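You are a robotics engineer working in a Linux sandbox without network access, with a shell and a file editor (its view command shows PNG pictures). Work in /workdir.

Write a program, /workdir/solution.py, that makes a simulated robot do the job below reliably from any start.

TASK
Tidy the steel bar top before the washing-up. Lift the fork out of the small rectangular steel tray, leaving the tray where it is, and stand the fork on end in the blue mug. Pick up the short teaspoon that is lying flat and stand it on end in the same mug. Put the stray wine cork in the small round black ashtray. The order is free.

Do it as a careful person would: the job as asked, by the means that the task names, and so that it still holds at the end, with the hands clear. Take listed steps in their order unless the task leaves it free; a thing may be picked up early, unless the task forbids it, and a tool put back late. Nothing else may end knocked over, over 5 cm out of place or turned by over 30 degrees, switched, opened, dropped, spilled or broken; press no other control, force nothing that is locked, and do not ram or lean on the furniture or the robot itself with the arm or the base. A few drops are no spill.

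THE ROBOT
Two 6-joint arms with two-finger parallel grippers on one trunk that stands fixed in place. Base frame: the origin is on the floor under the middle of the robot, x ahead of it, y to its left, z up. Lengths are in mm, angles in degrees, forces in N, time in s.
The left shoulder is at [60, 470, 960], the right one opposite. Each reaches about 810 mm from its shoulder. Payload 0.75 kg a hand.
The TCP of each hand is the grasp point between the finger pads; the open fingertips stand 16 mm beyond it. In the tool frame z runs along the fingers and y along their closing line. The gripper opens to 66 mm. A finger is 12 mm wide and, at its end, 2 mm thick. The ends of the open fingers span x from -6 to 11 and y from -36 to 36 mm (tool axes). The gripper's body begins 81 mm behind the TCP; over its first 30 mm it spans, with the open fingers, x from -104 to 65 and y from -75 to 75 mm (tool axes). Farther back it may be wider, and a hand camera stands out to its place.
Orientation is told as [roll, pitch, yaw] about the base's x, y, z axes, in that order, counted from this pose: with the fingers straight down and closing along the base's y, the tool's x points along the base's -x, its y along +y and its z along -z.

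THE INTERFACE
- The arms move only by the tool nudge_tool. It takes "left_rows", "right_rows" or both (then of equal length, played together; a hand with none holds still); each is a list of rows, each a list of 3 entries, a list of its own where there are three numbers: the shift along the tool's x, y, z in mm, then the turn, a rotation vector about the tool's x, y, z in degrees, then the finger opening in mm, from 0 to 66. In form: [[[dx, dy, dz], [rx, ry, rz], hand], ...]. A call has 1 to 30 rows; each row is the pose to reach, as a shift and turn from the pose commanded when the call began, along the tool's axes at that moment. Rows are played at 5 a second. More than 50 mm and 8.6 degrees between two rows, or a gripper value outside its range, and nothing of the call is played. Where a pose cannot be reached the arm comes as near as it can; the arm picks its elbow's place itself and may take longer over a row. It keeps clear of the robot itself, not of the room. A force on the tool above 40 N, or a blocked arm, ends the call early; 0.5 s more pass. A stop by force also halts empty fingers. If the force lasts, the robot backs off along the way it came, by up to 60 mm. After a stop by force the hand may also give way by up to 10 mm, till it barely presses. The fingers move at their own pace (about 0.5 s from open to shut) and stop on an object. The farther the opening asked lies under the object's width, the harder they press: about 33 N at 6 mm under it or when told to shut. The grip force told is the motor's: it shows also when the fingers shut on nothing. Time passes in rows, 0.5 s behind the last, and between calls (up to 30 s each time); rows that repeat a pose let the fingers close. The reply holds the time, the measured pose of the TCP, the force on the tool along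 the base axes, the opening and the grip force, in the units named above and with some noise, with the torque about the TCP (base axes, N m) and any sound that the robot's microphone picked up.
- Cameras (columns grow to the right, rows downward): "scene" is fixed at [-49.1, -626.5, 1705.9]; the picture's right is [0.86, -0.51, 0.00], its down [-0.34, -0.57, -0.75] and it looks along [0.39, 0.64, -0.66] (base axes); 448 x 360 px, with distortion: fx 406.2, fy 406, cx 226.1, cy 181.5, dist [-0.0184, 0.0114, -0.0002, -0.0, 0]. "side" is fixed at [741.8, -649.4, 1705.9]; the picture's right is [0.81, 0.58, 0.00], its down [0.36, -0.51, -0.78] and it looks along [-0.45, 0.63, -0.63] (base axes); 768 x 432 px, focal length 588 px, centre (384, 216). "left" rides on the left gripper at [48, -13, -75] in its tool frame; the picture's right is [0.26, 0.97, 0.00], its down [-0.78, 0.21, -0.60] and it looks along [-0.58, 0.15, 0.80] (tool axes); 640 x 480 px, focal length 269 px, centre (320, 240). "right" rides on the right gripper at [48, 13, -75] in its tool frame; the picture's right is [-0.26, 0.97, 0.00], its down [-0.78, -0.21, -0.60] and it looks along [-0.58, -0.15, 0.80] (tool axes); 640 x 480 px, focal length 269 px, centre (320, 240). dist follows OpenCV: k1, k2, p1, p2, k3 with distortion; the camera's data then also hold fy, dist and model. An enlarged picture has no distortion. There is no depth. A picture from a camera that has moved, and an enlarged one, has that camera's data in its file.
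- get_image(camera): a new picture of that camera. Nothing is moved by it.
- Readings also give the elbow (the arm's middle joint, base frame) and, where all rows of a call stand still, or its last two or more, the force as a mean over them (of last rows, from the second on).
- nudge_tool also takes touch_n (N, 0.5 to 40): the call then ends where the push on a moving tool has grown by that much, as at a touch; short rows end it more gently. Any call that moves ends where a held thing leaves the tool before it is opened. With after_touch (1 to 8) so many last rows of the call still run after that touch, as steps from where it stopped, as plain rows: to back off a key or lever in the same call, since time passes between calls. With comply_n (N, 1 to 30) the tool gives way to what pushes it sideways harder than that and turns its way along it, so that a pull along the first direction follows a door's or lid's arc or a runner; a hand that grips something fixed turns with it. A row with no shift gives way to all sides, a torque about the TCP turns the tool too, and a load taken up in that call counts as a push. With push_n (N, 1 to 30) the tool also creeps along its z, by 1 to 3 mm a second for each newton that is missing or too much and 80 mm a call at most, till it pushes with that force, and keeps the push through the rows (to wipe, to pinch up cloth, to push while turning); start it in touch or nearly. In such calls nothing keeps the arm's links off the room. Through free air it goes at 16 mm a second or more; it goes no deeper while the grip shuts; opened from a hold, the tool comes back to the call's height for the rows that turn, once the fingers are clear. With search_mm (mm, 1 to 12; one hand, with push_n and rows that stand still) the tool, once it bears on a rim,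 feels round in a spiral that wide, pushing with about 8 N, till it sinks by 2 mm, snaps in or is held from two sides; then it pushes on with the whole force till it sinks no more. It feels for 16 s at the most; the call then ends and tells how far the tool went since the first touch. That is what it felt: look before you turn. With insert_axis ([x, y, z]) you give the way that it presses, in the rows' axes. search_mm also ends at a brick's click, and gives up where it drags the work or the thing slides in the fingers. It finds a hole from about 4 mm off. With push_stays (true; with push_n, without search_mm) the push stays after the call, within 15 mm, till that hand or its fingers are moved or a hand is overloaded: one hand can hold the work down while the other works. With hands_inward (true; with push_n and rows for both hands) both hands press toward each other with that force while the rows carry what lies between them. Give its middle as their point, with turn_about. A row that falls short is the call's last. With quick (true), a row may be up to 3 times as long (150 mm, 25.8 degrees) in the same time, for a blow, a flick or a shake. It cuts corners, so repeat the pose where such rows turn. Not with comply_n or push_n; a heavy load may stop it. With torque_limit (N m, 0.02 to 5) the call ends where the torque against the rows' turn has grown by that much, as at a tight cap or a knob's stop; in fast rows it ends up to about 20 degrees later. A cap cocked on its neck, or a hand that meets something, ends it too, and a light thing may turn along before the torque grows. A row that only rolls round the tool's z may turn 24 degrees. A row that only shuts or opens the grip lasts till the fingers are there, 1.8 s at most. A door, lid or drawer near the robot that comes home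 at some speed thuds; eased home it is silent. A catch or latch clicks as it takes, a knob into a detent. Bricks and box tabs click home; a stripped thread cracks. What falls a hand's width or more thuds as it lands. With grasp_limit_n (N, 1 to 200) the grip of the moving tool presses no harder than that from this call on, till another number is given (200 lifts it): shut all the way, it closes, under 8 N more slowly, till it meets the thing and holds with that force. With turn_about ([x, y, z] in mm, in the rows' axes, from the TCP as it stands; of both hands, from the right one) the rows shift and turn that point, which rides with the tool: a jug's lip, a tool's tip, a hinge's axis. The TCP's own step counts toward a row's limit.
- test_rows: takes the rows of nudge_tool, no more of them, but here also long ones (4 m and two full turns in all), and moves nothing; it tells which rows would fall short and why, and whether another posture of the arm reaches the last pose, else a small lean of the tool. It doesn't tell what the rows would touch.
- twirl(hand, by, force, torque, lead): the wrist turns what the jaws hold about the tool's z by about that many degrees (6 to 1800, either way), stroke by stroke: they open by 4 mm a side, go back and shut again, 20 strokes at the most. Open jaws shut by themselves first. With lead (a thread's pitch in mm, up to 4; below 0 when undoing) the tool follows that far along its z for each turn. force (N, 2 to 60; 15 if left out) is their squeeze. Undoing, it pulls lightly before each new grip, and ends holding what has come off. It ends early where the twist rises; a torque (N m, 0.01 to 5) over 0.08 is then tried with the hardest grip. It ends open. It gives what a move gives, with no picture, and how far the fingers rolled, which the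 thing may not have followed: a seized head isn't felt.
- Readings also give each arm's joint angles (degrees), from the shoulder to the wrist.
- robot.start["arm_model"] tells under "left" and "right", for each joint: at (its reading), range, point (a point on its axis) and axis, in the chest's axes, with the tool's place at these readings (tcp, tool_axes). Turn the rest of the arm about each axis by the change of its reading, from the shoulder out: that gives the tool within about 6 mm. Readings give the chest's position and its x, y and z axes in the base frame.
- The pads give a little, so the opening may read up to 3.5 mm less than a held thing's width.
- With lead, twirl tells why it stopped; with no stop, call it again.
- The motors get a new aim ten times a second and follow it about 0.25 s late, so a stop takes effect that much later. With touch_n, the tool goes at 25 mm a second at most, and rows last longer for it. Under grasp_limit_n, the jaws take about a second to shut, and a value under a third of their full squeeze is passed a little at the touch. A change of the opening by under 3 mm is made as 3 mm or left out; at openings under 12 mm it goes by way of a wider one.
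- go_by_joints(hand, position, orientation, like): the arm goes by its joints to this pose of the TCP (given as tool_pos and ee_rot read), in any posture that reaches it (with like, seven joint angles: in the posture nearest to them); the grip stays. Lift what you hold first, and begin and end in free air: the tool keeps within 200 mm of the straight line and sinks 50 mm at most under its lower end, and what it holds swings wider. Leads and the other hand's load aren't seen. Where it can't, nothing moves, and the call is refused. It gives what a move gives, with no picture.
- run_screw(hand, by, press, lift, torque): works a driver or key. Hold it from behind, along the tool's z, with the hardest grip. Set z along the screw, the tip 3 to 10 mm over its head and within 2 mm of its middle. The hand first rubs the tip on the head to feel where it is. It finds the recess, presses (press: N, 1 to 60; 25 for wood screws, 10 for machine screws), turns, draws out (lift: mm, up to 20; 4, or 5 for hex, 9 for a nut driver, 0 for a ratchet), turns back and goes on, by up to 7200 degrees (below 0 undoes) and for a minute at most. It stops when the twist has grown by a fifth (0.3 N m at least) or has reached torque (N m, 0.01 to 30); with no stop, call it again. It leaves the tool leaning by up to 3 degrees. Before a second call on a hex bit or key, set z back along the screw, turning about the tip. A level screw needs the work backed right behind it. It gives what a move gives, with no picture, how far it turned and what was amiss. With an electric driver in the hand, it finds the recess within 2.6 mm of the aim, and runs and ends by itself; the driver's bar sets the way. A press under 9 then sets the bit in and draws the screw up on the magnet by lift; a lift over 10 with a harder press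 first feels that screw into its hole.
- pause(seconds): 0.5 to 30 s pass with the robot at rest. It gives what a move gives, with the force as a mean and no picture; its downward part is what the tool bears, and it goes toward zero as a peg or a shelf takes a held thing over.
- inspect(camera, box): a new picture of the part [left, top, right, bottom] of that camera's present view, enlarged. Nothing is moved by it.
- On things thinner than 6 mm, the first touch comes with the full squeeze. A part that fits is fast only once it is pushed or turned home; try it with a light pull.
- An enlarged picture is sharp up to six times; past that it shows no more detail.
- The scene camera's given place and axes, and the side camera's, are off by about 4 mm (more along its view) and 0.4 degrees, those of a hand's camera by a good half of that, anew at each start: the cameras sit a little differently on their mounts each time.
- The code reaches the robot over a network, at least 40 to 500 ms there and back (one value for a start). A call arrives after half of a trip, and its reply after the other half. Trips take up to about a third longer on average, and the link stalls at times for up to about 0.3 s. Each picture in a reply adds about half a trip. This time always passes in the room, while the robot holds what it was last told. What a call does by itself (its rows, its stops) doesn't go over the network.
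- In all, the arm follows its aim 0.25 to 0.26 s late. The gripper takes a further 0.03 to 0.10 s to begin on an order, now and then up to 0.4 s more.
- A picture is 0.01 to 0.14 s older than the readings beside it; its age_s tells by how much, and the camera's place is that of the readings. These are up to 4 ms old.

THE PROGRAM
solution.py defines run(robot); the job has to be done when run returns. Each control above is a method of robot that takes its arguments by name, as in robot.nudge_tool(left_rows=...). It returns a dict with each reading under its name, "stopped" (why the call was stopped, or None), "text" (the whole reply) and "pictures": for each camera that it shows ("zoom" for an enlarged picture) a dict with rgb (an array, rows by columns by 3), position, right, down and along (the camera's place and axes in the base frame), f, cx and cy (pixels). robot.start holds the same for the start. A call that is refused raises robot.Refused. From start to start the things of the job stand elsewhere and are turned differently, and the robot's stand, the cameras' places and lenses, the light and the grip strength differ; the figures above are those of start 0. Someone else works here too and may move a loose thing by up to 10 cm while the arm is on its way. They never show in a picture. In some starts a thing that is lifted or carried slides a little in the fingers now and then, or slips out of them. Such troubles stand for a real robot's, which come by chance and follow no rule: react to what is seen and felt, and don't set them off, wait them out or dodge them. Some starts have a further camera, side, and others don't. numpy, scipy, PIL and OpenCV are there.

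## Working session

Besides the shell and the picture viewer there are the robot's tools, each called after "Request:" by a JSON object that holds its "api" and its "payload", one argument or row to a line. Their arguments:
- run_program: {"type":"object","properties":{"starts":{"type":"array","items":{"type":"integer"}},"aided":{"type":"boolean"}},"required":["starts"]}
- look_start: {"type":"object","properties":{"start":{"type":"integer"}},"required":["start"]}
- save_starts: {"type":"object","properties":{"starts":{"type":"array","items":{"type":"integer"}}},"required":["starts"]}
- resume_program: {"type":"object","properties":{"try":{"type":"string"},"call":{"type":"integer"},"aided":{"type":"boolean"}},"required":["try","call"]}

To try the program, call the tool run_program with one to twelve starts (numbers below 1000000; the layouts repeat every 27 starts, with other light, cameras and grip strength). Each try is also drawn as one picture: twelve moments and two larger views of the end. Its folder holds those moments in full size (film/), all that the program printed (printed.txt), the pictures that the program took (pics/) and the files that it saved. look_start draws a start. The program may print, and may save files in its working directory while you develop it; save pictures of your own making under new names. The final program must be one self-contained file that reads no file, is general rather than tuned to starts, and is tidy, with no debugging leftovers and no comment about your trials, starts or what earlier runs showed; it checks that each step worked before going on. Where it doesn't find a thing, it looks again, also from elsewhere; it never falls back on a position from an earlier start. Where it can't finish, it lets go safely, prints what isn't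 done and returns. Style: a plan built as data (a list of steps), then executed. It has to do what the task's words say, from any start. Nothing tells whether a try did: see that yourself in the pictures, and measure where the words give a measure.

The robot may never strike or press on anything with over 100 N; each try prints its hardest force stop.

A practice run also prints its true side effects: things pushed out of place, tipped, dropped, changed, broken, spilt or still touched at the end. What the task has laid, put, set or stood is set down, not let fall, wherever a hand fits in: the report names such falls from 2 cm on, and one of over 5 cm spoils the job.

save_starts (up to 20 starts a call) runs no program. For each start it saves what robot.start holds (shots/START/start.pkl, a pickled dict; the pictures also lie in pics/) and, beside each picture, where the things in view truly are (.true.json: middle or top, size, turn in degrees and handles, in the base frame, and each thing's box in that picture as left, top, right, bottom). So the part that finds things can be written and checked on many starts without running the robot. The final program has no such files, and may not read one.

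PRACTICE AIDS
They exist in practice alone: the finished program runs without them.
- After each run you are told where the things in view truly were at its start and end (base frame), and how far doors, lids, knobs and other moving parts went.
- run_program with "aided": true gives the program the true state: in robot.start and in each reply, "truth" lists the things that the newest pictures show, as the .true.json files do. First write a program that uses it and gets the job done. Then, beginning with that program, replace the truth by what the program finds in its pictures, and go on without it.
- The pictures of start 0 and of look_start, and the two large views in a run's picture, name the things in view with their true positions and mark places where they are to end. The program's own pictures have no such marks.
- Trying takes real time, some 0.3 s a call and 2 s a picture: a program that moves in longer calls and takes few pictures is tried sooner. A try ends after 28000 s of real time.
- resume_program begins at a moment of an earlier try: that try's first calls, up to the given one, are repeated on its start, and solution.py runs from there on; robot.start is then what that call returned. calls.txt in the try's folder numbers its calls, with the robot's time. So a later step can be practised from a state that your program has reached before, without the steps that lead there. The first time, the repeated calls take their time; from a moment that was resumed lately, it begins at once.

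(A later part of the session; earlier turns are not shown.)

```bash
cd /workdir && cat src/c_kin.py src/d_view.py src/e_calib.py
```

```text
# ---------------------------------------------------------------------------- the arms

SHOULDERS = {"left": np.array([60.0, 470.0, 960.0]), "right": np.array([60.0, -470.0, 960.0])}
UPPER_ARM, UPPER_ARM_BEND, FOREARM, HAND = 305.85, 11.23, 300.0, 199.75
JOINT_MIN = np.array([-120, -60, 34, -169, -99, -169])
JOINT_MAX = np.array([120, 64, 165, 169, 120, 169])
JOINT_WEIGHT = np.array([1.5, 1.5, 1.0, 0.5, 0.6, 0.3])    # how much a degree of each joint counts
OPEN = 66.0
FINGERTIP, FINGERTIP_HALF = 16.0, 6.0
# A finger's sections along the tool: z, from x, to x, thickness.
FINGER = ((16, -6, 6, 2), (3, -10, 8, 7), (-10, -14, 10, 12), (-25, -19, 12, 19),
          (-45, -26, 15, 32), (-62, -30, 19, 38))
PALM = [(x, y, -101, 22) for x in (-22, 0) for y in (-56, -19, 19, 56)] + [
    (-82, 0, -110, 30), (-50, 0, -110, 22), (0, 0, -140, 32), (0, 0, -170, 34), (0, 0, -200, 36)]
BODY_MARGIN = 7.0


def hand_camera(hand):
    """The pose of a hand's camera in the tool frame; its axes are right, down and along."""
    side = 1 if hand == "right" else -1
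    return shift(48, 13 * side, -75) @ turn(Z, 90 + 15.15 * side) @ turn(X, -36.6)


def finger_corners(gap, side):
    return np.array([(x, side * (gap / 2 + y), z) for z, x0, x1, thick in FINGER
                     for x in (x0, x1) for y in (0, thick)])


def links(shoulder, joints):
    """The poses of the forearm (at the elbow) and of the tool."""
    waist, lift, bend, roll, pitch, spin = np.moveaxis(joints, -1, 0)
    elbow = (shift(*shoulder) @ turn(Z, waist) @ turn(Y, lift + UPPER_ARM_BEND) @ shift(z=UPPER_ARM)
             @ turn(Y, bend - UPPER_ARM_BEND))
    return elbow, elbow @ shift(z=FOREARM) @ turn(Z, roll) @ turn(Y, pitch) @ turn(Z, spin) @ shift(z=HAND)


def solve(shoulder, tool, flip, spare=0):
    """The joints for tool poses, the wrist bent one way or the other (flip: 1, -1); NaN if none."""
    x, y, z = np.moveaxis(tool[..., :3, 3] - HAND * tool[..., :3, 2] - shoulder, -1, 0)
    cosine = (x * x + y * y + z * z - UPPER_ARM ** 2 - FOREARM ** 2) / (2 * UPPER_ARM * FOREARM)
    bend = np.arccos(np.clip(cosine, -1, 1))
    lift = np.arctan2(np.hypot(x, y), z) - np.arctan2(FOREARM * np.sin(bend),
                                                      UPPER_ARM + FOREARM * np.cos(bend))
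    waist = np.arctan2(y, x)
    wrist = turn(Y, -np.degrees(lift + bend)) @ turn(Z, -np.degrees(waist)) @ tool
    joints = np.degrees(np.stack([
        waist, lift, bend, np.arctan2(flip * wrist[..., 1, 2], flip * wrist[..., 0, 2]),
        flip * np.arccos(np.clip(wrist[..., 2, 2], -1, 1)),
        np.arctan2(flip * wrist[..., 2, 1], -flip * wrist[..., 2, 0])], -1))
    joints += [0, -UPPER_ARM_BEND, UPPER_ARM_BEND, 0, 0, 0]
    joints[((joints < JOINT_MIN - spare) | (joints > JOINT_MAX + spare)).any(-1)] = np.nan
    return joints


def arm_balls(hand, shoulder, joints, gap):
    """Balls that cover the fingers, then the rest of the arm."""
    elbow, tool = links(shoulder, joints)
    fingers = np.vstack([finger_corners(gap, side) for side in (-1, 1)])
    camera = hand_camera(hand)[:3, 3]
    palm = np.array(PALM + [(*camera, 17), (28, camera[1], -90, 14)], float)
    forearm = np.array([(0, 0, z, 36 if z > 150 else 42 - z / 10) for z in range(0, 300, 40)], float)
    body = np.concatenate([carry(tool, palm), carry(elbow, forearm)], -2) + [0, 0, 0, BODY_MARGIN]
    return carry(tool, np.c_[fingers, np.zeros(len(fingers))]), body


def give(joints):
    """How far each joint rests beyond its command, and how far it trails in the direction that it last moved."""
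    reach = norm((links(np.zeros(3), joints)[0] @ shift(z=FOREARM))[:2, 3]) / 500
    return np.array([0, 1.96 * reach - 0.76, 0, 0, 0.14, 0]), np.array([0.13, 0.8 * reach + 0.33, 0.38, 0.17, 0.23, 0.2])


def travel(start, end):
    return norm((end - start) * JOINT_WEIGHT, axis=-1)



# ---------------------------------------------------------------------------- pictures

STEP = 1.5      # between the cells of a picture laid flat


@dataclass
class View:
    """A picture with its camera's lens and pose, and with what the robot itself hides in it."""
    rgb: np.ndarray
    lens: np.ndarray
    pose: np.ndarray
    free: np.ndarray    # 1 at the pixels that the camera's own fingers leave free
    arms: np.ndarray    # balls

    def pixels(self, points):
        ray = transform(inverse(self.pose), points) @ self.lens.T
        depth = ray[..., 2:]
        return np.where(depth > 10, ray[..., :2] / np.maximum(depth, 10), -99).astype(np.float32)

    def sample(self, image, points):
        return look_up(image, self.pixels(points))

    def sees(self, points, blockers):
        eye = self.pose[..., None, :3, 3]
        balls = np.vstack([self.arms, blockers])
        sight, offset = np.float32(points - eye), np.float32(balls[:, :3] - eye)
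        ahead = sight @ np.swapaxes(offset, -1, -2)
        length = (sight ** 2).sum(-1)[..., None]
        part = np.clip(ahead / length, 0, 1)
        miss = (offset ** 2).sum(-1)[..., None, :] - part * (2 * ahead - part * length)
        return (self.sample(self.free, points) > 0.99) & (miss > balls[:, 3] ** 2).all(-1)


def look_up(image, pixels):
    values = cv2.remap(image, pixels.reshape(-1, pixels.shape[-2], 2), None, cv2.INTER_LINEAR)
    return values.reshape(pixels.shape[:-1] + image.shape[2:])


def blur(image, sigma):
    return cv2.GaussianBlur(image, (0, 0), sigma)


def onto_plane(eye, points, z):
    """Where the lines of sight through the points meet a level plane."""
    sight = points - eye
    return eye[:2] + sight[..., :2] * (z - eye[2]) / np.minimum(sight[..., 2:], -1)


def told_pose(picture):
    pose = shift(*picture["position"])
    pose[:3, :3] = np.transpose([picture["right"], picture["down"], picture["along"]])
    return pose


def make_view(picture, pose, arms):
    lens = np.array([[picture["f"], 0, picture["cx"] - 0.5],
                     [0, picture.get("fy", picture["f"]), picture["cy"] - 0.5], [0, 0, 1]])
    rgb = cv2.undistort(picture["rgb"], lens, np.array(picture.get("dist", [0.0] * 5)))
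    free = np.pad(np.ones(np.subtract(rgb.shape[:2], 6), np.float32), 3)
    return View(rgb, lens, pose, free, arms)


def without_fingers(view, hand, gap):
    """The view of a hand's camera, with its own fingers marked."""
    on_tool = replace(view, pose=hand_camera(hand))
    free = np.pad(np.ones(np.subtract(view.free.shape, 6), np.float32), 3)
    for side in (-1, 1):
        hull = cv2.convexHull(on_tool.pixels(finger_corners(gap, side)).astype(np.int32))
        cv2.fillConvexPoly(free, hull, 0)
        cv2.polylines(free, [hull], True, 0, 14)
    return replace(view, free=free)


@dataclass
class Pattern:
    """Points by which a thing is known, the way they run, and their weights for the cues edge, tint and busy."""
    points: np.ndarray
    along: np.ndarray
    weight: np.ndarray

    def __getitem__(self, which):
        return Pattern(self.points[which], self.along[which], self.weight[which])


def pattern_of(lines):
    """The pattern made of lines of points, each given with its weights."""
    parts = [(points, np.gradient(points, axis=0), np.tile(weight, (len(points), 1))) for points, weight in lines]
    return Pattern(*(np.float32(np.concatenate(part)) for part in zip(*parts)))


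def straight(start, end, step):
    return np.linspace(start, end, max(2, round(norm(np.subtract(end, start)) / step)))


class Layer:
    """A view laid flat onto a level plane: a field of edge directions, of a tint and of how busy it is."""

    def __init__(self, view, area, z, blockers, tint=(0, 0, 0), surround=15):
        self.eye, self.corner, self.z = view.pose[:3, 3], np.min(area, 1), z
        x, y = (np.arange(low, high, STEP) for low, high in area)
        points = np.stack(np.broadcast_arrays(x[:, None], y, z), -1)
        seen = view.sees(points[2::4, 2::4], blockers).astype(np.float32)
        seen = cv2.erode(cv2.resize(seen, (len(y), len(x))), np.ones((3, 3))) > 0.99
        steep = norm(points[..., :2] - self.eye[:2], axis=-1) < 2.2 * (self.eye[2] - z)
        self.seen = np.float32(seen & steep)
        pixels_per_step = STEP * view.lens[0, 0] / max(1.3 * (self.eye[2] - z), 100)
        colour = view.sample(blur(np.float32(view.rgb), max(0.6, pixels_per_step / 2)), points)
        grey = blur(np.log(colour.mean(-1) + 40), 0.6)
        slope = (cv2.Sobel(grey, cv2.CV_32F, 0, 1) + 1j * cv2.Sobel(grey, cv2.CV_32F, 1, 0)) / 8
        edges = -slope ** 2 / (abs(slope) * (abs(slope) + 0.03) + 1e-9)
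        tinted = self.excess(np.log(colour + 20) @ np.float32(tint), surround)
        self.field = np.float32(np.dstack([self.excess(edges.real, 10), self.excess(edges.imag, 10),
                                           tinted / (abs(tinted) + 0.2), self.excess(abs(edges), surround)]))

    def excess(self, image, surround):
        """What an image has over its surroundings, where it is seen."""
        mean = blur(image * self.seen, surround / STEP) / (blur(self.seen, surround / STEP) + 1e-3)
        return (image - mean) * self.seen

    def cells(self, points):
        return np.float32((onto_plane(self.eye, points, self.z) - self.corner)[..., ::-1] / STEP)

    def cues(self, field, pattern, poses):
        """The three cues at each point of a pattern, for each of its poses."""
        cells = self.cells(transform(poses, pattern.points))
        y, x = np.moveaxis(self.cells(transform(poses, pattern.points + pattern.along)) - cells, -1, 0)
        values = look_up(field, cells)
        values[..., 1] = (values[..., 0] * (x * x - y * y) + values[..., 1] * 2 * x * y) / (x * x + y * y + 1e-6)
        return values[..., 1:]

    def match(self, field, pattern, poses):
        return np.tensordot(self.cues(field, pattern, poses), pattern.weight)


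def climb(score, best, spread, rounds, count=120):
    """Seeks the highest score near a first guess, by ever narrower random trials."""
    random = np.random.default_rng(0)
    for _ in range(rounds):
        trials = random.multivariate_normal(best, spread, count)
        trials[0] = best
        steps = trials[np.argsort(-score(trials))[:count // 6]] - best
        best, spread = best + steps.mean(0), 0.7 * steps.T @ steps / len(steps) + 0.2 * spread
    return score(best[None])[0], best


def slopes(function, at):
    """The derivatives of a function by each of its arguments, along the last axis."""
    return np.stack([(function(at + step) - function(at - step)) / 0.02 for step in 0.01 * np.eye(len(at))], -1)


# ---------------------------------------------------------------------------- calibration

RIB_TOP = TOP + 1
RIB_AREA = ((-260, 360), (-520, 1040))


def ribs():
    """Each rib's outer end, its direction towards that end, and its length."""
    for centre, begin, ends in RIB_FANS:
        for end in np.array(ends):
            radius = norm(end - centre)
            yield end, (end - centre) / radius, radius - max(begin, 0.42 * radius)


def rib_pattern():
    lines = [(*line, 0.5) for line in BAR_EDGES]
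    for end, way, length in ribs():
        lines += [(end - length * way, end, 1), (end + 8 * way, end + 26 * way, -1)]
    return pattern_of((straight((*start, RIB_TOP), (*end, RIB_TOP), 9), (edge, 0, 0)) for start, end, edge in lines)


def rib_guess(view, spread, blockers):
    """The error of the camera's pose, within its spread, that lays the ribs onto the picture."""
    def moves(errors):
        return view.pose @ inverse(view.pose @ twist(errors))

    def flat(error):
        return onto_plane(layer.eye, transform(moves(error), pattern.points), RIB_TOP)

    def score(field):
        return lambda errors: (1.5 * layer.match(field, pattern, moves(errors))
                               - (errors @ weight * errors).sum(1) / 2)

    layer, pattern, weight = Layer(view, RIB_AREA, RIB_TOP, blockers), rib_pattern(), inverse(spread)
    pattern = pattern[look_up(cv2.dilate(layer.seen, np.ones((31, 31))), layer.cells(pattern.points)) > 0]
    if len(pattern.points) < 30:
        return np.zeros(6)
    slope = slopes(flat, np.zeros(6)).reshape(-1, 6)
    metric = slope.T @ slope / len(pattern.points)     # an error's mean square shift of the ribs
    doubt = np.sqrt(np.trace(metric @ spread))
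    trials = np.random.default_rng(0).multivariate_normal(np.zeros(6), spread, 4000 if doubt > 12 else 200)
    trials = trials[np.argsort(-score(blur(layer.field, 2.7))(trials))]
    fine, found = score(blur(layer.field, 1.7)), []
    while len(trials) and len(found) < 6:
        found.append(climb(fine, trials[0], inverse(weight + metric / 25), 16))
        apart = trials - trials[0]
        trials = trials[(apart @ metric * apart).sum(1) > 14 ** 2]
    return max(found, key=lambda result: result[0])[1]


def rib_marks(view, blockers):
    """Where the picture shows stretches and ends of ribs: places, directions measured, and offsets."""
    def contrast(places, ways, along, across, averaged):
        normals = ways[:, [1, 0, 2]] * [-1, 1, 0]
        points = (places[:, None, None] + along[:, None, None] * ways[:, None, None]
                  + across[:, None] * normals[:, None, None])
        eye = view.pose[:3, 3]
        seen = (view.sees(points[:, [0, 0, -1, -1], [0, -1, 0, -1]], blockers).all(1)
                & (norm(places[:, :2] - eye[:2], axis=1) < 1.8 * (eye[2] - TOP)))
        patches = view.sample(grey, points)
        patches = patches.mean(1) if averaged else patches
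        return np.sqrt(2 * abs(gaussian_filter1d(patches, 1, order=1)) + 0.003), seen, normals

    def peaks(profiles, kernel, reach):
        middle = profiles.shape[1] // 2
        fit = correlate1d(profiles, kernel)[:, middle - 2 * reach:middle + 2 * reach + 1]
        offset = fit.argmax(1) / 2 - reach
        return offset, (fit.max(1) > 0.04) & (abs(offset) < reach)

    grey = np.log(np.float32(view.rgb).mean(-1) + 40)
    stretches = [((*(end - back * way), RIB_TOP), (*way, 0), back == 16)
                 for end, way, length in ribs() for back in np.arange(16, length - 10, 25)]
    places, ways, outermost = map(np.array, zip(*stretches))
    profiles, seen, normals = contrast(places, ways, np.arange(-12, 13), np.arange(-28, 29) / 2, True)
    width = abs(np.arange(-16, 17) / 2)
    rib, flat = (width < 4.6) * np.where(width > 2.5, 1, 0.6), width > 5.4
    offsets, clear = peaks(profiles, rib / rib.sum() - flat / flat.sum(), 5)
    clear &= seen
    ends = places + 16 * ways + offsets[:, None] * normals
    profiles, end_seen, _ = contrast(ends, ways, np.arange(-36, 37) / 2, np.arange(-12, 13) / 2, False)
    overhangs, ending = peaks(profiles.mean(2), -np.sign(np.arange(-16, 17)) / 16, 9)
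    ending &= end_seen & clear & outermost
    return (np.vstack([places[clear], ends[ending]]), np.vstack([normals[clear], ways[ending]]),
            np.r_[offsets[clear], overhangs[ending]], seen.sum())


def fit_ribs(view, spread, blockers):
    """The error of the camera's pose and its new spread, or None if the ribs do not tell."""
    def misfit(error):
        pose = view.pose @ twist(error)
        seen_at = onto_plane(pose[:3, 3], transform(pose, rays), RIB_TOP)
        return np.r_[((seen_at - places[:, :2]) * ways[:, :2]).sum(1) / 1.5, prior @ error]

    guess = rib_guess(view, spread, blockers)
    guessed = replace(view, pose=view.pose @ twist(guess))
    places, ways, offsets, expected = rib_marks(guessed, blockers)
    rays = transform(inverse(guessed.pose), places + offsets[:, None] * ways)
    prior = np.linalg.cholesky(inverse(spread)).T
    fit = least_squares(misfit, guess, loss="soft_l1")
    agreeing = abs(fit.fun[:-6]) < 1.2
    if agreeing.sum() < max(12, 0.4 * expected) or norm(fit.fun[-6:]) > 6:
        return None
    slope = slopes(misfit, fit.x)[:-6][agreeing]
    return fit.x, inverse(inverse(spread) + slope.T @ slope / 3)


class Calibration:
    """A Kalman filter for the bar's place, the arms' joint errors and the cameras' mounting errors."""
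    DOUBTS = {"bar": (80, 90),
              "left joints": (1.2, 1.2, 1.2, 3, 3, 3), "right joints": (1.2, 1.2, 1.2, 3, 3, 3),
              "left": (0.25,) * 3 + (2,) * 3, "right": (0.25,) * 3 + (2,) * 3,
              "scene": (0.4,) * 3 + (4, 4, 8), "side": (0.4,) * 3 + (4, 4, 8)}
    SCATTER = np.diag([0.2] * 3 + [1.4] * 3) ** 2      # of a hand's camera, from picture to picture
    WITHIN_REACH = (470, -200)                         # the middle of the search for the bar

    def __init__(self):
        self.labels = np.array([name for name, doubts in self.DOUBTS.items() for _ in doubts])
        self.spread = np.diag(np.concatenate(list(self.DOUBTS.values()))) ** 2
        self.state = np.zeros(len(self.labels))
        self.state[self.labels == "bar"] = self.WITHIN_REACH
        self.fits = dict.fromkeys(self.DOUBTS, 0)

    def shoulder(self, hand):
        return SHOULDERS[hand] - [*self.state[self.labels == "bar"], 0]

    def joint_errors(self, hand):
        return self.state[self.labels == f"{hand} joints"]

    def camera_pose(self, camera, told, joints, state=None):
        state = self.state if state is None else state
        if camera in HANDS:
            errors = state[self.labels == f"{camera} joints"]
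            read, true = links(SHOULDERS[camera], np.array([joints, joints + errors]))[1]
            told = true @ inverse(read) @ told
        return shift(*-state[self.labels == "bar"]) @ told @ twist(state[self.labels == camera])

    def learn(self, view, camera, told, joints, blockers):
        """Takes in what the ribs tell about a picture's camera; gives the view with its true pose."""
        slope = slopes(lambda state: untwist(inverse(view.pose) @ self.camera_pose(camera, told, joints, state)),
                       self.state)
        spread = slope @ self.spread @ slope.T + self.SCATTER * (1 if camera in HANDS else 0.02)
        fit = fit_ribs(view, spread, blockers)
        if fit is None:
            return view
        error, remaining = fit
        gain = self.spread @ slope.T @ inverse(spread)
        self.state = self.state + gain @ error
        self.spread = self.spread - gain @ (spread - remaining) @ gain.T
        self.fits[camera] += 1
        self.fits["bar"] += 1
        return replace(view, pose=view.pose @ twist(error))
```

```bash
cd /workdir && cat src/f_plan.py src/g_arm.py src/h_find.py
```

```text
# ---------------------------------------------------------------------------- planning

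DOWN = turn(Y, 180)        # the tool with its fingers straight down
TIGHT, ROOMY = 4.0, 20.0   # clearance that is needed, and that is wanted
HOVER = 55.0
WITHDRAWAL = ((20, 6), (32, 42))     # up and back from where the fingers have let go
GRIP_PLACES = {"teaspoon": (-36, -44, -30), "fork": (-42, -30, -54)}
NOWHERE = np.zeros((1, 4))


@dataclass
class Options:
    """Poses to choose from, with what speaks against each."""
    poses: np.ndarray
    cost: np.ndarray

    def __getitem__(self, which):
        return Options(self.poses[which], self.cost[which])


@dataclass
class Space:
    """What one arm has to keep clear of, with the finger opening and the load that it has."""
    hand: str
    shoulder: np.ndarray
    least_bend: float
    things: dict
    gap: float
    other_arm: np.ndarray
    load: np.ndarray = None
    margin: float = 0.0

    def clearance(self, joints, on_top=False):
        """The least distance from anything; on_top lets the fingers touch the bar's top."""
        fingers, body = arm_balls(self.hand, self.shoulder, joints, self.gap)
        parts = [body, fingers]
        if self.load is not None:
            parts.append(carry(links(self.shoulder, joints)[1], self.load))
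        balls = np.concatenate(parts, -2).astype(np.float32)
        gaps = room_distance(balls[..., :3], self.things) - balls[..., 3]
        raised = body if on_top else balls
        outer = np.concatenate([body, balls[..., body.shape[-2]::6, :]], -2)
        apart = (cdist(outer[..., :3].reshape(-1, 3), self.other_arm[:, :3]) - self.other_arm[:, 3]).min(1)
        return np.minimum.reduce([gaps.min(-1), (raised[..., 2] - raised[..., 3]).min(-1) - TOP,
                                  (apart.reshape(outer.shape[:-1]) - outer[..., 3]).min(-1) - ROOMY]) - self.margin

    def strain(self, joints):
        """The cost of a nearly straight elbow."""
        bend = joints[..., 2] - self.least_bend
        return np.maximum(14 - bend, 0) ** 2 / 12 + np.maximum(-bend, 0) ** 2

    def strokes(self, tools, on_top=True):
        """Which series of tool poses the arm can follow, in either wrist posture: index, joints, cost."""
        joints = np.concatenate([solve(self.shoulder, tools, flip) for flip in (1, -1)])
        step = np.nan_to_num(abs(np.diff(joints, axis=1)), nan=999).max((1, 2), initial=0)
        usable = np.flatnonzero((step < 25) & ~np.isnan(joints).any((1, 2)))
        joints = joints[usable]
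        clearance = self.clearance(joints, on_top).min(1)
        cost = (np.maximum(ROOMY - clearance, 0) ** 2 / 8 + self.strain(joints).max(1)
                + np.maximum(18 - abs(joints[..., 4]).min(1), 0) ** 2 / 8)
        clear = clearance > TIGHT
        return usable[clear] % len(tools), joints[clear], cost[clear]

    def takings(self, tools):
        """The ways to come down along the fingers to these tool poses."""
        return self.strokes(tools[:, None] @ shift(z=np.array([-HOVER, -HOVER / 2, 0])))

    def placings(self, goals, rise, grip):
        """The ways to lower a piece, held by this grip, to its goals and then to draw the fingers off."""
        up, back = np.transpose([(rise, 0), (rise / 2, 0), (2, 0), WITHDRAWAL[-1]])
        which, joints, cost = self.strokes(shift(z=up) @ goals.poses[:, None] @ grip @ shift(z=-back))
        return which, joints, cost + goals.cost[which]

    def route(self, start, goal):
        """A curve of joints that keeps clear of everything, and any load low over the bar's top."""
        def curves(bends, count):
            t = np.linspace(0, 1, count)[:, None]
            bent = 6.75 * t * (1 - t) * np.hstack([1 - t, t]) @ bends.reshape(-1, 2, 6)
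            return np.clip(start + t * (goal - start) + bent,
                           np.minimum(JOINT_MIN, start), np.maximum(JOINT_MAX, start))

        def score(bends):
            joints = curves(bends, 26)
            clearance = self.clearance(joints[:, 1:-1])
            cost = (travel(joints[:, 1:], joints[:, :-1]).sum(1) / 5 + self.strain(joints).mean(1)
                    + (np.maximum(1.5 * ROOMY - clearance, 0) ** 3).mean(1) / 100
                    + 5 * np.maximum(wanted - clearance, 0).max(1))
            if self.load is not None:
                middle = transform(links(self.shoulder, joints)[1], self.load[:, :3]).mean(-2)
                astray = np.maximum(np.min(STEEL, 1) + 40 - middle[..., :2], 0).sum(-1)
                cost += (astray / 2 + (middle[..., 2] - TOP) / 5).mean(1)
            return -cost

        straight = curves(np.zeros(12), 80)[0]
        clearance = self.clearance(straight)
        wanted = min(ROOMY, clearance[0] - 1, clearance[-1] - 1)
        if (self.load is None or travel(start, goal) < 15) and clearance.min() > wanted:
            return straight
        for reach in (8, 16, 30):
            spread = np.diag(np.tile(reach / np.sqrt(JOINT_WEIGHT), 2) ** 2)
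            joints = curves(climb(score, np.zeros(12), spread, 14, 60)[1], 80)[0]
            if self.clearance(joints).min() > min(2 * TIGHT, wanted - 2):
                return joints
        raise Setback(f"the {self.hand} arm has no free way")


def viewpoints(hand, target, distances):
    """Tool poses that show a point in the free part of the hand's picture."""
    around, slant, spin, distance = grid(range(0, 360, 30), (6, 18, 30, 42, 52), range(0, 360, 30), distances)
    gaze = hand_camera(hand) @ turn(X, 24)
    sight = turn(Z, around) @ turn(Y, slant) @ turn(Z, spin) @ DOWN @ shift(z=-distance)
    return Options(shift(*target) @ sight @ inverse(gaze), (slant / 8) ** 2 + (distance - distances[0]) / 12)


def grasps(name):
    """Ways to pinch a lying piece: tool poses in its frame, with the fingertips on the top."""
    if name == "cork":
        x, tilt, lean, spin = grid([0], range(-45, 46, 15), range(-20, 21, 10), (0, 180))
        cost = (tilt / 12) ** 2 + (lean / 3) ** 2
    else:
        x, tilt, lean, spin = grid(GRIP_PLACES[name], range(-48, 49, 8), (-8, 0, 8), (0, 180))
        cost = (tilt / 12) ** 2 + (lean / 1.2) ** 2 + abs(x - GRIP_PLACES[name][0]) / 2
    half_width, height = SHAPES[name].section(x)
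    tool = shift(x, 0, height) @ turn(X, lean) @ turn(Y, -tilt) @ turn(Z, spin) @ DOWN
    lowest = FINGERTIP_HALF * abs(tool[:, 2, 0]) + (half_width + 4) * abs(tool[:, 2, 1])
    depth = (height - lowest) / -tool[:, 2, 2]
    return Options(tool @ shift(z=depth - FINGERTIP), cost)


def standing_in(name, vessel):
    """Poses of a utensil standing head down, in the frame of its vessel."""
    piece = SHAPES[name]
    spin, lean = grid(range(0, 360, 10), (-10, 0, 8, 16, 22))
    foot = shift(-piece.along[-1], 0, -piece.height[-1])
    middle = piece.section(piece.along[-1] - 90)[1] - piece.height[-1]
    back = 45 * np.tan(np.radians(lean)) - middle / 2
    poses = turn(Z, spin) @ shift(-back, 0, SHAPES[vessel].floor) @ turn(Y, lean) @ turn(Z, 180) @ turn(Y, 90) @ foot
    return Options(poses, ((lean - 10) / 5) ** 2)


def lying_in(name, vessel):
    """Poses of a round piece lying in the middle of its vessel, in that one's frame."""
    spin, roll = grid(range(0, 360, 15), range(-20, 21, 10))
    radius = SHAPES[name].height[0]
    poses = shift(z=SHAPES[vessel].floor + radius) @ turn(Z, spin) @ turn(X, roll) @ shift(z=-radius)
    return Options(poses, (roll / 5) ** 2)


def free_places(name, things):
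    """Poses in which a piece can lie on the bar's top, well away from its edges and from everything."""
    x, y, spin = grid(range(-70, 140, 50), range(-20, 420, 50), range(0, 360, 30))
    poses = shift(x, y, TOP) @ turn(Z, spin)
    balls = carry(poses, SHAPES[name].balls())
    clear = (room_distance(balls[..., :3], things) - balls[..., 3]).min(1) > ROOMY
    return poses[clear & (balls[..., :2] > np.min(STEEL, 1) + ROOMY).all((1, 2))]


# ---------------------------------------------------------------------------- moving

REST = np.array([0.0, -25.0, 90.0, 0.0, 105.0, 0.0])
ROW_SHIFT, ROW_TURN, ROWS_PER_CALL = 36.0, 6.6, 28


class Arm:
    """Moves one arm along paths of true joints, with allowance for its errors, sag and play."""

    def __init__(self, robot, hand, calibration):
        self.robot, self.hand, self.calibration = robot, hand, calibration
        self.slack = np.zeros(6)    # where each joint stands within its play, from -1 to 1
        self.opening = OPEN
        self.load = None            # the name of what the fingers hold, and its pose in the tool frame
        self.least_bend = 44.0      # with a straighter elbow, friction reads as a force on the tool
        self.note(robot.start)

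    def note(self, reply):
        mirror = -1 if self.hand == "left" else 1
        self.readings = np.delete(reply[f"{self.hand}_joint angles"], 2) * [mirror, 1, 1, mirror, 1, mirror]
        self.gap = reply[f"{self.hand}_finger_gap"]
        self.borne = reply[f"{self.hand}_contact_force"][2]

    @property
    def shoulder(self):
        return self.calibration.shoulder(self.hand)

    @property
    def joints(self):
        return self.readings + self.calibration.joint_errors(self.hand)

    @property
    def tool(self):
        return links(self.shoulder, self.joints)[1]

    def balls(self):
        fingers, body = arm_balls(self.hand, self.shoulder, self.joints, self.gap)
        upper_arm = np.linspace([*self.shoulder, 50], [*body[len(PALM) + 2, :3], 45], 6)
        return np.vstack([fingers.reshape(-1, 4, 4).mean(1) + [0, 0, 0, 17], body, upper_arm])

    def aim(self, joints):
        """The tool pose to command so that the joints come to rest as given."""
        sag, play = give(joints)
        return links(self.shoulder, joints - self.calibration.joint_errors(self.hand) - sag + play * self.slack)[1]

    def send(self, moves):
        """Plays poses that are given relative to the present command."""
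        rows = [[move[3:], move[:3], float(self.opening)] for move in untwist(np.array(moves)).tolist()]
        try:
            reply = self.robot.nudge_tool(**{f"{self.hand}_rows": rows})
        except self.robot.Refused as refusal:
            raise Setback(f"the {self.hand} arm refused a move: {refusal}") from refusal
        self.note(reply)
        if reply["stopped"]:
            self.slack = np.zeros(6)
            if "force" in reply["stopped"] and self.joints[2] < self.least_bend + 3:
                self.least_bend += 4
            raise Setback(f"the {self.hand} arm stopped: {reply['stopped']}")

    def play(self, steps):
        start, before, moves = inverse(self.aim(self.joints)), self.joints, []
        for joints in steps:
            self.slack = np.clip(self.slack + np.clip(3 * (joints - before) / give(joints)[1], -0.6, 0.6), -1, 1)
            moves.append(start @ self.aim(joints))
            before = joints
        self.send(moves)

    def follow(self, path, pace=1.0):
        """Goes along a dense path, easing in and out."""
        steps = untwist(inverse(links(self.shoulder, path[:-1])[1]) @ links(self.shoulder, path[1:])[1])
        rows = np.maximum.reduce([norm(steps[:, 3:], axis=1) / ROW_SHIFT, norm(steps[:, :3], axis=1) / ROW_TURN,
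                                  abs(np.diff(path, axis=0)).max(1) / 10]) / pace
        rows = np.r_[0, rows.cumsum()]
        speeds = np.ones(int(rows[-1]) + 4)
        speeds[[0, -1]], speeds[[1, -2]] = 0.25, 0.65
        marks = speeds.cumsum() / speeds.sum() * rows[-1]
        steps = np.transpose([np.interp(marks, rows, joint) for joint in path.T])
        for part in np.array_split(steps, 1 + len(steps) // ROWS_PER_CALL):
            self.play([*part, part[-1]])

    def glide(self, tool, pace=0.5):
        """Goes straight to a tool pose nearby."""
        start = self.tool
        poses = start @ twist(np.linspace(0, 1, 12)[:, None] * untwist(inverse(start) @ tool))
        path = solve(self.shoulder, poses, np.sign(self.joints[4]), spare=5)
        if np.isnan(path).any() or abs(np.diff(path, axis=0)).max() > 15:
            raise Setback(f"the {self.hand} arm cannot go straight there")
        self.follow(path, pace)

    def touch_down(self, lowest):
        """Lowers the tool in small steps to a height or until it bears on something, and takes the pressure off."""
        lag = 0.0
        while self.tool[2, 3] > lowest + 1.5 and lag < (3.5 if self.borne > 12 else 11):
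            height = self.tool[2, 3]
            self.send([shift(*-3 * self.tool[2, :3])] * 2)
            lag = max(0, lag + 3 - (height - self.tool[2, 3]))
        if lag > 3.5:
            self.send([shift(*lag * self.tool[2, :3])])

    def grip(self, opening):
        self.opening = opening
        self.send([np.eye(4)] * 4)


# ---------------------------------------------------------------------------- finding things

DARK, BROWN, WARM, BLUE = (-0.33, -0.33, -0.33), (0.3, -0.3, -0.9), (1, 0, -1), (-1, 0.3, 0.7)    # tints, by colour


def rings(*rows):
    """The lines of a round thing; each row is a radius, a height and the three weights."""
    return [(circle(radius, z), weight) for radius, z, *weight in rows]


def frames(step, *rows):
    """The lines of a rectangular thing; each row is a length, a width, a height and the three weights."""
    return [(straight(*side, step), weight) for length, width, z, *weight in rows for side in sides(length, width, z)]


def strips(name, *rows):
    """The lines along both sides of a piece; each row is from, to, half widths, margin and the three weights."""
    return [(SHAPES[name].line(start, end, 3, side * sign, margin), weight)
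            for start, end, side, margin, *weight in rows for sign in (-1, 1)]


@dataclass
class Appearance:
    lines: list
    tint: tuple       # in which the thing differs from what lies round it
    surround: float   # and how far round it that reaches
    level: float      # the height of its plainest parts
    turns: range      # the headings that look different
    enough: float     # the score from which a match is the thing


APPEARANCES = {
    "mug": Appearance(rings((39, 95, 1, 0, 0), (35, 95, .7, 0, 0), (37, 94, 0, 1, 0), (37, 50, 0, .5, 0), (36, 3, 0, 1, 0),
                            (22, 94, 0, .3, 0), (46, 95, 0, -.2, 0)), BLUE, 40, 95, range(1), 0.1),
    "ashtray": Appearance(rings((39, 27, 1, 0, 0), (32, 27, .6, 0, 0), (35.5, 27, 0, 1, 0), (36, 4, 0, .6, 0),
                                (50, 18, 0, -.5, 0), (20, 18, 0, 0, 0)), DARK, 25, 22, range(1), 0.1),
    "tray": Appearance(frames(8, (198, 148, 25, 1, 0, 0), (194, 144, 3, .5, 0, 0), (198, 148, 13, 0, 0, 0), (160, 110, 4, 0, 0, 0)), DARK, 15, 25, range(0, 180, 3), 0.1),
    "cork": Appearance(frames(4, (40, 8, 21, 0, 1, 0), (40, 19, 15, 0, 1, 0), (40, 19, 7, 0, 1, 0), (44, 22, 11, 1, 0, 0),
                              (58, 34, 11, 0, -1, 0)), WARM, 20, 11, range(0, 180, 15), 0.1),
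    "fork": Appearance(strips("fork", (-94, 18, .3, 0, 0, 1, 0), (-94, 18, 1, 0, 1, 0, 0), (-94, 18, 1, 6, 0, -.7, 0),
                              (-114, -102, 1, 1, 0, -1, 0), (21, 48, .4, 0, 0, 1, 0), (18, 50, 1, 0, 1, 0, 0),
                              (18, 50, 1, 6, 0, -.7, 0), (51, 54, .4, 0, -1, 0, 0), (57, 95, .35, 0, 0, 0, .5),
                              (54, 95, .95, 0, 1, 0, 0), (54, 95, 1, 7, 0, 0, -.5), (104, 113, .5, 0, 0, 0, -.5)),
                       DARK, 12, 9, range(0, 360, 3), 0.1),
    "teaspoon": Appearance(strips("teaspoon", (-67, 22, .3, 0, 0, 1, 0), (-67, 22, 1, 0, 1, 0, 0), (-67, 22, 1, 6, 0, -.7, 0),
                                  (-87, -75, 1, 1, 0, -1, 0), (33, 63, .25, 0, 0, 0, 1), (27, 67, .75, 0, 0, 1, 1),
                                  (25, 70, 1, 0, 1, 0, 0), (25, 70, 1, 7, 0, -.7, -.5), (77, 86, 1, 4, 0, 0, -.5)),
                           BROWN, 12, 8, range(0, 360, 4), 0.1),
}


class Evidence:
    """What some views show of one appearance within an area."""

    def __init__(self, appearance, views, area, things):
        self.appearance, self.area, self.pattern = appearance, area, pattern_of(appearance.lines)
        reach = norm(self.pattern.points[:, :2], axis=1).max() + 20 + np.ptp(self.pattern.points[:, 2])
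        self.layers = [Layer(view, np.add(area, [-reach, reach]), TOP + appearance.level, blockers_of(things),
                             appearance.tint, appearance.surround) for view in views]
        self.fields = [blur(layer.field, 0.8) for layer in self.layers]

    def total(self, poses):
        fits = sum(layer.match(field, self.pattern, poses) for layer, field in zip(self.layers, self.fields))
        return fits / abs(self.pattern.weight).sum()

    def seen(self, pose):
        """In how many views the pattern is seen."""
        points, weights = transform(pose, self.pattern.points)[None], abs(self.pattern.weight).sum(1)
        return sum(look_up(layer.seen, layer.cells(points))[0] @ weights for layer in self.layers) / weights.sum()

    def rough_places(self, count):
        """The places (x, y, heading) where the pattern fits all the layers together best."""
        pattern = self.pattern[abs(self.pattern.points[:, 2] - self.appearance.level) < 13]
        field = sum(blur(layer.field, 1.3)[::2, ::2] for layer in self.layers)
        field /= np.sqrt(1 + blur(sum(layer.seen[::2, ::2] for layer in self.layers), 5))[..., None]
        spectrum, scores = rfft2(field, axes=(0, 1)), []
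        for angle in self.appearance.turns:
            cells = np.round(transform(turn(Z, angle), pattern.points)[:, :2] / (2 * STEP)).astype(int)
            double = 2 * (np.arctan2(pattern.along[:, 1], pattern.along[:, 0]) + np.radians(angle))
            kernel, edge = np.zeros_like(field), pattern.weight[:, 0]
            np.add.at(kernel, tuple(cells.T), np.c_[edge * np.cos(double), edge * np.sin(double), pattern.weight[:, 1:]])
            scores.append(irfft2((spectrum * rfft2(kernel, axes=(0, 1)).conj()).sum(-1), field.shape[:2]))
        places = self.layers[0].corner + 2 * STEP * np.moveaxis(np.indices(field.shape[:2]), 0, -1)
        within = ((places > np.min(self.area, 1)) & (places < np.max(self.area, 1))).all(-1)
        best, angles = np.max(scores, 0) * within, np.take(self.appearance.turns, np.argmax(scores, 0))
        peaks = np.flatnonzero(within & (best == cv2.dilate(best, np.ones((7, 7)))))
        peaks = peaks[np.argsort(-best.flat[peaks])[:count]]
        return np.c_[places.reshape(-1, 2)[peaks], angles.flat[peaks]]


def candidates(name, views, area, things):
    evidence, found = Evidence(APPEARANCES[name], views, area, things), []
    for place in evidence.rough_places(5):
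        total, place = climb(lambda places: evidence.total(resting_poses(name, places, things)), place, 9 * np.eye(3), 8, 60)
        pose = resting_poses(name, place[None], things)[0]
        seen = evidence.seen(pose)
        found.append((total / (seen + 0.25), seen, pose))
    return sorted(found, key=lambda match: -match[0] * np.sqrt(match[1]))


def detect(name, views, area, things):
    """The pose of a thing whose middle lies in an area, or None if the views do not show it there."""
    found = candidates(name, views, area, things)
    return found[0][2] if found and found[0][0] > APPEARANCES[name].enough else None
```

```bash
cd /workdir && cat src/i_job.py dev.py
```

```text
# ---------------------------------------------------------------------------- looking

HALVES = (((-150, 280), (-130, 280)), ((-150, 250), (180, 600)))
SURVEY = {"right": (((-130, 130), (-90, 90)), ((-100, 260), (70, 250))),
          "left": (((-140, 60), (340, 580)), ((-140, 80), (130, 370)))}


def lattice(area):
    return grid(*(np.linspace(*span, 5) for span in area), [TOP]).T


def around(pose, reach):
    return np.clip(pose[:2, 3, None] + [-reach, reach], *np.transpose(STEEL)[..., None])


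class Workplace:
    """The robot at the bar, with what it knows of where the things are."""

    def __init__(self, robot):
        self.robot = robot
        self.calibration = Calibration()
        self.arms = {hand: Arm(robot, hand, self.calibration) for hand in HANDS}
        self.whole = robot.start["pictures"]
        self.fixed = [camera for camera in self.whole if camera not in HANDS]
        self.things = {}        # the poses of the things that stand or lie free
        self.stowed = set()     # the pieces that are in their vessels
        self.vain = []          # the places from which a hand has looked in vain

    def other(self, arm):
        return next(other for other in self.arms.values() if other is not arm)

    def others(self, *names):
        return {name: pose for name, pose in self.things.items() if name not in names}

    def balls(self, name):
        return carry(self.things[name], SHAPES[name].balls())

    def space(self, arm):
        load = arm.load and carry(arm.load[1], SHAPES[arm.load[0]].balls())
        return Space(arm.hand, arm.shoulder, arm.least_bend, self.things, arm.gap, self.other(arm).balls(),
                     load, 0 if self.calibration.fits[arm.hand] else 25)

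    def go(self, arm, joints):
        if travel(arm.joints, joints) > 2:
            arm.follow(self.space(arm).route(arm.joints, joints), 0.8 if arm.load else 1)

    def view(self, camera, picture):
        arm = self.arms.get(camera)
        pose = self.calibration.camera_pose(camera, told_pose(picture), arm and arm.readings)
        view = make_view(picture, pose, np.vstack([other.balls() for other in self.arms.values() if other is not arm]))
        return without_fingers(view, camera, arm.gap) if arm else view

    def learn(self, camera, picture):
        arm = self.arms.get(camera)
        blockers = blockers_of(self.things) if self.calibration.fits["bar"] else NOWHERE
        return self.calibration.learn(self.view(camera, picture), camera, told_pose(picture),
                                      arm and arm.readings, blockers)

    def snap(self, arm):
        return self.learn(arm.hand, self.robot.get_image(camera=arm.hand)["pictures"][arm.hand])

    def zoom(self, camera, points):
        """An enlarged picture from a fixed camera that takes in the points."""
        whole = self.view(camera, self.whole[camera])
        size, pixels = np.array(whole.free.shape[::-1]), whole.pixels(points)
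        half = np.clip((np.ptp(pixels, axis=0) / size).max() / 2, 0.1, 0.5) * size
        middle = np.clip((pixels.min(0) + pixels.max(0)) / 2, half, size - half)
        box = np.round([*middle - half, *middle + half]).astype(int).tolist()
        return self.robot.inspect(camera=camera, box=box)["pictures"]["zoom"]

    def glance(self, arm, name):
        """Pictures of a thing and its surroundings, from a hand's camera and from the fixed ones."""
        points = np.vstack([lattice(self.things[name][:2, 3, None] + [-130, 130]), self.balls(name)[:, :3] + [0, 0, 100]])
        return [self.snap(arm)] + [self.view(camera, self.zoom(camera, points)) for camera in self.fixed]

    def face(self, arm, points, distances, ignored=(), near=None):
        """Brings a hand's camera to a place from which it sees the points."""
        tools = viewpoints(arm.hand, points.mean(0), distances)
        space = self.space(arm)
        which, joints, cost = replace(space, margin=space.margin + ROOMY).strokes(tools.poses[:, None], on_top=False)
        if not len(which):
            raise Setback(f"the {arm.hand} hand finds no place to look from")
        cameras = tools.poses[which] @ hand_camera(arm.hand)
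        views = replace(self.view(arm.hand, self.whole[arm.hand]), pose=cameras)
        seen = views.sees(points, blockers_of(self.others(*ignored))).mean(1)
        cost += tools.cost[which] + 100 * (1 - seen) + travel(arm.joints if near is None else near, joints[:, 0]) / 6
        for eye in self.vain:
            cost += np.maximum(130 - norm(cameras[:, :3, 3] - eye, axis=1), 0) / 3
        self.go(arm, joints[cost.argmin(), 0])

    def overview(self):
        return [self.learn(camera, self.zoom(camera, lattice(area))) for camera in self.fixed for area in HALVES]

    def find_bar(self):
        for camera in self.fixed:
            self.learn(camera, self.whole[camera])
        self.spot(["mug"], self.overview())

    def survey(self):
        """Looks over the whole top with every camera, and finds all the things anew."""
        views = []
        for hand, areas in SURVEY.items():
            arm = self.arms[hand]
            self.go(self.other(arm), REST)
            for area in areas:
                self.face(arm, lattice(area), (310, 380), set(self.things) - {"mug"})
                views.append(self.snap(arm))
        self.go(arm, REST)
        held = {arm.load[0] for arm in self.arms.values() if arm.load}
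        self.things = {}
        self.spot([name for name in SHAPES if name not in self.stowed | held], views + self.overview())
        return views

    def spot(self, names, views):
        for name in names:
            pose = detect(name, views, STEEL, self.others(name))
            if pose is not None:
                self.things[name] = pose

    def follow_up(self, name, views, reach):
        """Finds a thing again near its last place."""
        pose = detect(name, views, around(self.things[name], reach), self.others(name))
        if pose is None:
            raise Setback(f"the {name} is not where it was")
        self.things[name] = pose


# ---------------------------------------------------------------------------- handling

DETOUR = 45.0       # the cost of laying a piece down on its way, to take a better grip
LAYING_RISE = 45.0


@dataclass(frozen=True)
class Errand:
    piece: str
    vessel: str
    resting: Callable    # gives the poses that the piece may be left in
    rise: float          # from how high above them it is lowered
    width: tuple         # the least and the most that the opening reads when it is held
    opening: float       # of the fingers, to take it
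    parting: float       # and to let it go


class Courier:
    """Takes one piece to its vessel; each public method is a step that checks its own result."""

    def __init__(self, place, errand):
        self.place, self.errand = place, errand
        self.arm = self.grip = self.goal = None
        self.detour = False

    def space(self, arm, gap):
        return Space(arm.hand, arm.shoulder, arm.least_bend, self.place.others(self.errand.piece), gap, NOWHERE)

    def goals(self, detour):
        """Where the piece may be put, and from how high it is lowered there."""
        errand, place = self.errand, self.place
        if not detour:
            resting = errand.resting(errand.piece, errand.vessel)
            return replace(resting, poses=place.things[errand.vessel] @ resting.poses), errand.rise
        poses = free_places(errand.piece, place.others(errand.piece))
        onward = np.full(len(poses), 300.0)
        grips = grasps(errand.piece)
        grips = grips[np.argsort(grips.cost)[:30 * (errand.vessel in place.things)]]
        for arm, (grip, awkward) in product(place.arms.values(), zip(grips.poses, grips.cost)):
            placing = self.space(arm, errand.parting).placings(*self.goals(False), grip)[2].min(initial=np.inf)
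            if placing < np.inf:
                which, _, taking = self.space(arm, errand.opening).takings(poses @ grip)
                np.minimum.at(onward, which, awkward + taking + placing)
        return Options(poses, DETOUR + onward), LAYING_RISE

    def choose(self):
        """Picks the arm and the grip that suit both the taking and the placing; gives the joints above the piece."""
        errand, grips, best = self.errand, grasps(self.errand.piece), (np.inf,)
        for detour in (False, True):
            if best[0] < DETOUR + 25:
                break
            goals, rise = self.goals(detour)
            for arm in self.place.arms.values():
                which, joints, cost = self.space(arm, errand.opening).takings(self.place.things[errand.piece] @ grips.poses)
                cost += grips.cost[which] + 5 * (arm is not self.arm)
                for k in np.argsort(cost):
                    if cost[k] + goals.cost.min(initial=np.inf) < best[0]:
                        _, ends, placing = self.space(arm, errand.parting).placings(goals, rise, grips.poses[which[k]])
                        total = cost[k] + (placing + travel(joints[k, 0], ends[:, 0]) / 10).min(initial=np.inf)
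                        if total < best[0]:
                            best = total, arm, grips.poses[which[k]], detour, joints[k, 0]
        if best[0] == np.inf:
            raise Setback(f"no hand gets a grip on the {errand.piece}")
        _, self.arm, self.grip, self.detour, above = best
        print(errand.piece, self.arm.hand, round(best[0]), "detour" * self.detour)
        self.place.go(self.place.other(self.arm), REST)
        return above

    def holding(self):
        return bool(self.arm and self.arm.load)

    def feel(self):
        if not self.errand.width[0] < self.arm.gap < self.errand.width[1]:
            raise Setback(f"the fingers do not hold the {self.errand.piece}")

    def locate(self):
        wanted = {self.errand.vessel} if self.holding() else {self.errand.vessel, self.errand.piece}
        if wanted - set(self.place.things):
            views = self.place.survey()
            if wanted - set(self.place.things):
                self.place.vain += [view.pose[:3, 3] for view in views]
                raise Setback("no sight of the " + " and the ".join(wanted - set(self.place.things)))

    def approach(self):
        place, name = self.place, self.errand.piece
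        above = self.choose()
        place.face(self.arm, place.balls(name)[:, :3], (210, 270), [name], above)
        place.follow_up(name, place.glance(self.arm, name), 110)
        above = self.choose()
        place.go(self.arm, above)
        place.follow_up(name, place.glance(self.arm, name), 110)

    def take(self):
        arm, errand = self.arm, self.errand
        tool = self.place.things[errand.piece] @ self.grip
        arm.opening = errand.opening
        arm.glide(tool @ shift(z=-25))
        arm.glide(shift(z=7) @ tool)
        arm.touch_down(21)
        arm.grip(0)
        self.feel()
        del self.place.things[errand.piece]
        arm.load = errand.piece, inverse(self.grip)
        arm.glide(arm.tool @ shift(z=-HOVER))
        self.feel()
        self.place.snap(arm)

    def hover(self):
        """Goes above the best goal for the grip that the hand has."""
        arm = self.arm
        for self.detour in (self.detour, True):
            goals, rise = self.goals(self.detour)
            which, joints, cost = self.space(arm, self.errand.parting).placings(goals, rise, inverse(arm.load[1]))
            if len(which):
                k = (cost + travel(arm.joints, joints[:, 0]) / 10).argmin()
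                self.goal = goals.poses[which[k]]
                self.place.go(arm, joints[k, 0])
                return self.feel()
        raise Setback(f"the {self.errand.piece} cannot be put anywhere")

    def carry(self):
        self.hover()
        if not self.detour:
            self.place.follow_up(self.errand.vessel, self.place.glance(self.arm, self.errand.vessel), 110)
            self.hover()

    def lower(self):
        arm = self.arm
        tool = self.goal @ inverse(arm.load[1])
        arm.glide(shift(z=(arm.tool - tool)[2, 3] / 2) @ tool, 0.4)
        arm.glide(shift(z=7) @ tool, 0.4)
        arm.touch_down(9)
        self.feel()
        if not self.detour:
            self.place.glance(self.arm, self.errand.vessel)

    def release(self):
        arm = self.arm
        arm.grip(self.errand.parting)
        arm.load = None
        arm.glide(arm.tool @ shift(z=-35))
        arm.opening = OPEN
        arm.glide(shift(z=30) @ arm.tool)
        if self.detour:
            self.place.things[self.errand.piece] = self.goal
            raise Setback(f"the {self.errand.piece} was laid down to take a better grip")

    def confirm(self):
        place, errand = self.place, self.errand
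        place.face(self.arm, place.balls(errand.vessel)[:, :3], (230, 290), [errand.vessel])
        place.follow_up(errand.vessel, place.glance(self.arm, errand.vessel), 110)
        place.stowed.add(errand.piece)

    def recover(self):
        """After a setback: notes whether the piece is still held, and gets the hand clear of the top."""
        arm = self.arm
        if arm is None:
            return
        if not (arm.load and self.errand.width[0] < arm.gap < self.errand.width[1]):
            arm.load = None
            arm.grip(max(arm.gap, self.errand.opening))
        for _ in range(4):
            if self.place.space(arm).clearance(arm.joints) < ROOMY:
                arm.send([shift(*-up * arm.tool[2, :3] * -1) for up in (7, 15, 23, 30, 30)])
        if not arm.load:
            arm.grip(OPEN)


# ---------------------------------------------------------------------------- the plan

TRIES = 7
ERRANDS = (Errand("cork", "ashtray", lying_in, 45, (15, 26), 42, 31),
           Errand("teaspoon", "mug", standing_in, 122, (0.6, 14), 30, 22),
           Errand("fork", "mug", standing_in, 122, (0.6, 14), 30, 22))


def run(robot):
    place = Workplace(robot)
    place.find_bar()
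    for errand in ERRANDS:
        courier = Courier(place, errand)
        for attempt in range(TRIES):
            try:
                courier.locate()
                if not courier.holding():
                    courier.approach()
                    courier.take()
                courier.carry()
                courier.lower()
                courier.release()
                courier.confirm()
                break
            except Setback as setback:
                print(errand.piece, str(setback)[:150])
                courier.recover()
    for arm in place.arms.values():
        place.go(arm, REST)


# ======== development shim
import pickle as _pk, time as _time, traceback as _tb
_NM={'table bin':'bin','sleeve of plastic cups':'cups','mug':'mug','ashtray':'ashtray','sausage tray':'tray','wine cork':'cork','teaspoon':'teaspoon','fork':'fork'}
_L=dict(calls=[],views=[],events=[],detects=[]); _T={}; _S={}
def _truth(r):
    for t in r.get('truth') or []:
        if t['name'] in _NM: _T[_NM[t['name']]]=t
    return {_NM[t['name']]:t for t in r.get('truth') or [] if t['name'] in _NM}
class _Rob:
    def __init__(s,r): s.r=r; s.start=r.start; s.Refused=r.Refused; _truth(r.start)
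    def __getattr__(s,n):
        def call(**k):
            r=getattr(s.r,n)(**k); td=_S.get('tidier')
            _L['calls'].append(dict(name=n,args=k,reply={a:b for a,b in r.items() if a not in('pictures','truth')},truth=_truth(r),phase=_S.get('phase'),steps=_S.pop('steps',None),
                state=td and td.calibration.state.copy(),load=td and {h:a.load for h,a in td.arms.items()}))
            return r
        return call
def _wrap(cls,name,pre=None,post=None):
    f=getattr(cls,name)
    def g(self,*a,**k):
        if pre: pre(self,*a,**k)
        r=f(self,*a,**k)
        if post: post(self,r,*a,**k)
        return r
    setattr(cls,name,g)
def _keep(self,v,camera,picture):
    arm=self.arms.get(camera)
    for e in _L['views']:
        if e['id'] is picture:
            e.update(pose=v.pose,fits=dict(self.calibration.fits)); _S.setdefault('vid',{})[id(v.rgb)]=e['n']; _S.setdefault('hold',[]).append(v.rgb); return
    if any(picture is p for p in self.whole.values()) and _L['calls']: return
    e=dict(id=picture,n=len(_L['views']),camera=camera,jpg=cv2.imencode('.jpg',v.rgb,[1,96])[1],lens=v.lens,pose=v.pose,prior=v.pose,arms=v.arms,told=told_pose(picture),joints=arm and arm.readings,gap=arm and arm.gap,
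        load=arm and arm.load,truth=dict(_T),phase=_S.get('phase'),call=len(_L['calls']),things=dict(self.things),fits=dict(self.calibration.fits))
    _L['views'].append(e); _S.setdefault('vid',{})[id(v.rgb)]=e['n']; _S.setdefault('hold',[]).append(v.rgb)
_wrap(Workplace,'view',post=_keep); _wrap(Workplace,'learn',post=_keep)
_wrap(Workplace,'__init__',post=lambda s,r,*a:_S.update(tidier=s))
_wrap(Arm,'send',pre=lambda s,m:_S.setdefault('steps',(s.hand,s.joints[None],s.joints,s.slack)))
_wrap(Arm,'play',pre=lambda s,steps,**k:_S.update(steps=(s.hand,np.array(steps),s.joints,s.slack)))
for _n in ('survey','find_bar'):
    _wrap(Workplace,_n,pre=lambda s,*a,_n=_n:_S.update(phase=_n))
for _n in ('approach','take','carry','lower','release','confirm','recover'):
    _wrap(Courier,_n,pre=lambda s,*a,_n=_n:_S.update(phase=_n+' '+s.errand.piece))
_detect=detect
def detect(name,views,area,things,*a,**k):
    if CHEAT and name in _T:
        t=_T[name]; c=np.array(t['centre'])-_S['F']; p=resting_poses(name,np.array([[c[0],c[1],t['yaw']]]),things)[0]
        p=p@shift(-18) if name=='mug' else p
    else: p=_detect(name,views,area,things,*a,**k)
    _L['detects'].append(dict(name=name,views=[_S['vid'].get(id(v.rgb)) for v in views],area=area,things=things,result=p,truth=_T.get(name),phase=_S.get('phase'),call=len(_L['calls']),args=(a,k)))
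    return p
_run=run
def run(robot):
    r=_Rob(robot); t0=_time.process_time()
    if 'fork' in _T or 'tray' in _T: _L['F']=np.array(_T.get('fork',_T.get('tray'))['centre'])*[1,1,0]; _S['F']=_L['F']-[2,1.3,0]
    if CHEAT:
        Calibration.WITHIN_REACH=_S['F'][:2]+[6,-6]; Calibration.DOUBTS['bar']=(8,8)
    _L['start']={a:b for a,b in robot.start.items() if a not in('pictures',)}
    try: _run(r)
    except Exception: _tb.print_exc(limit=-4)
    finally:
        for e in _L['views']: del e['id']
        _pk.dump(_L,open('log.pkl','wb')); print('cpu',round(_time.process_time()-t0),'calls',len(_L['calls']))
```

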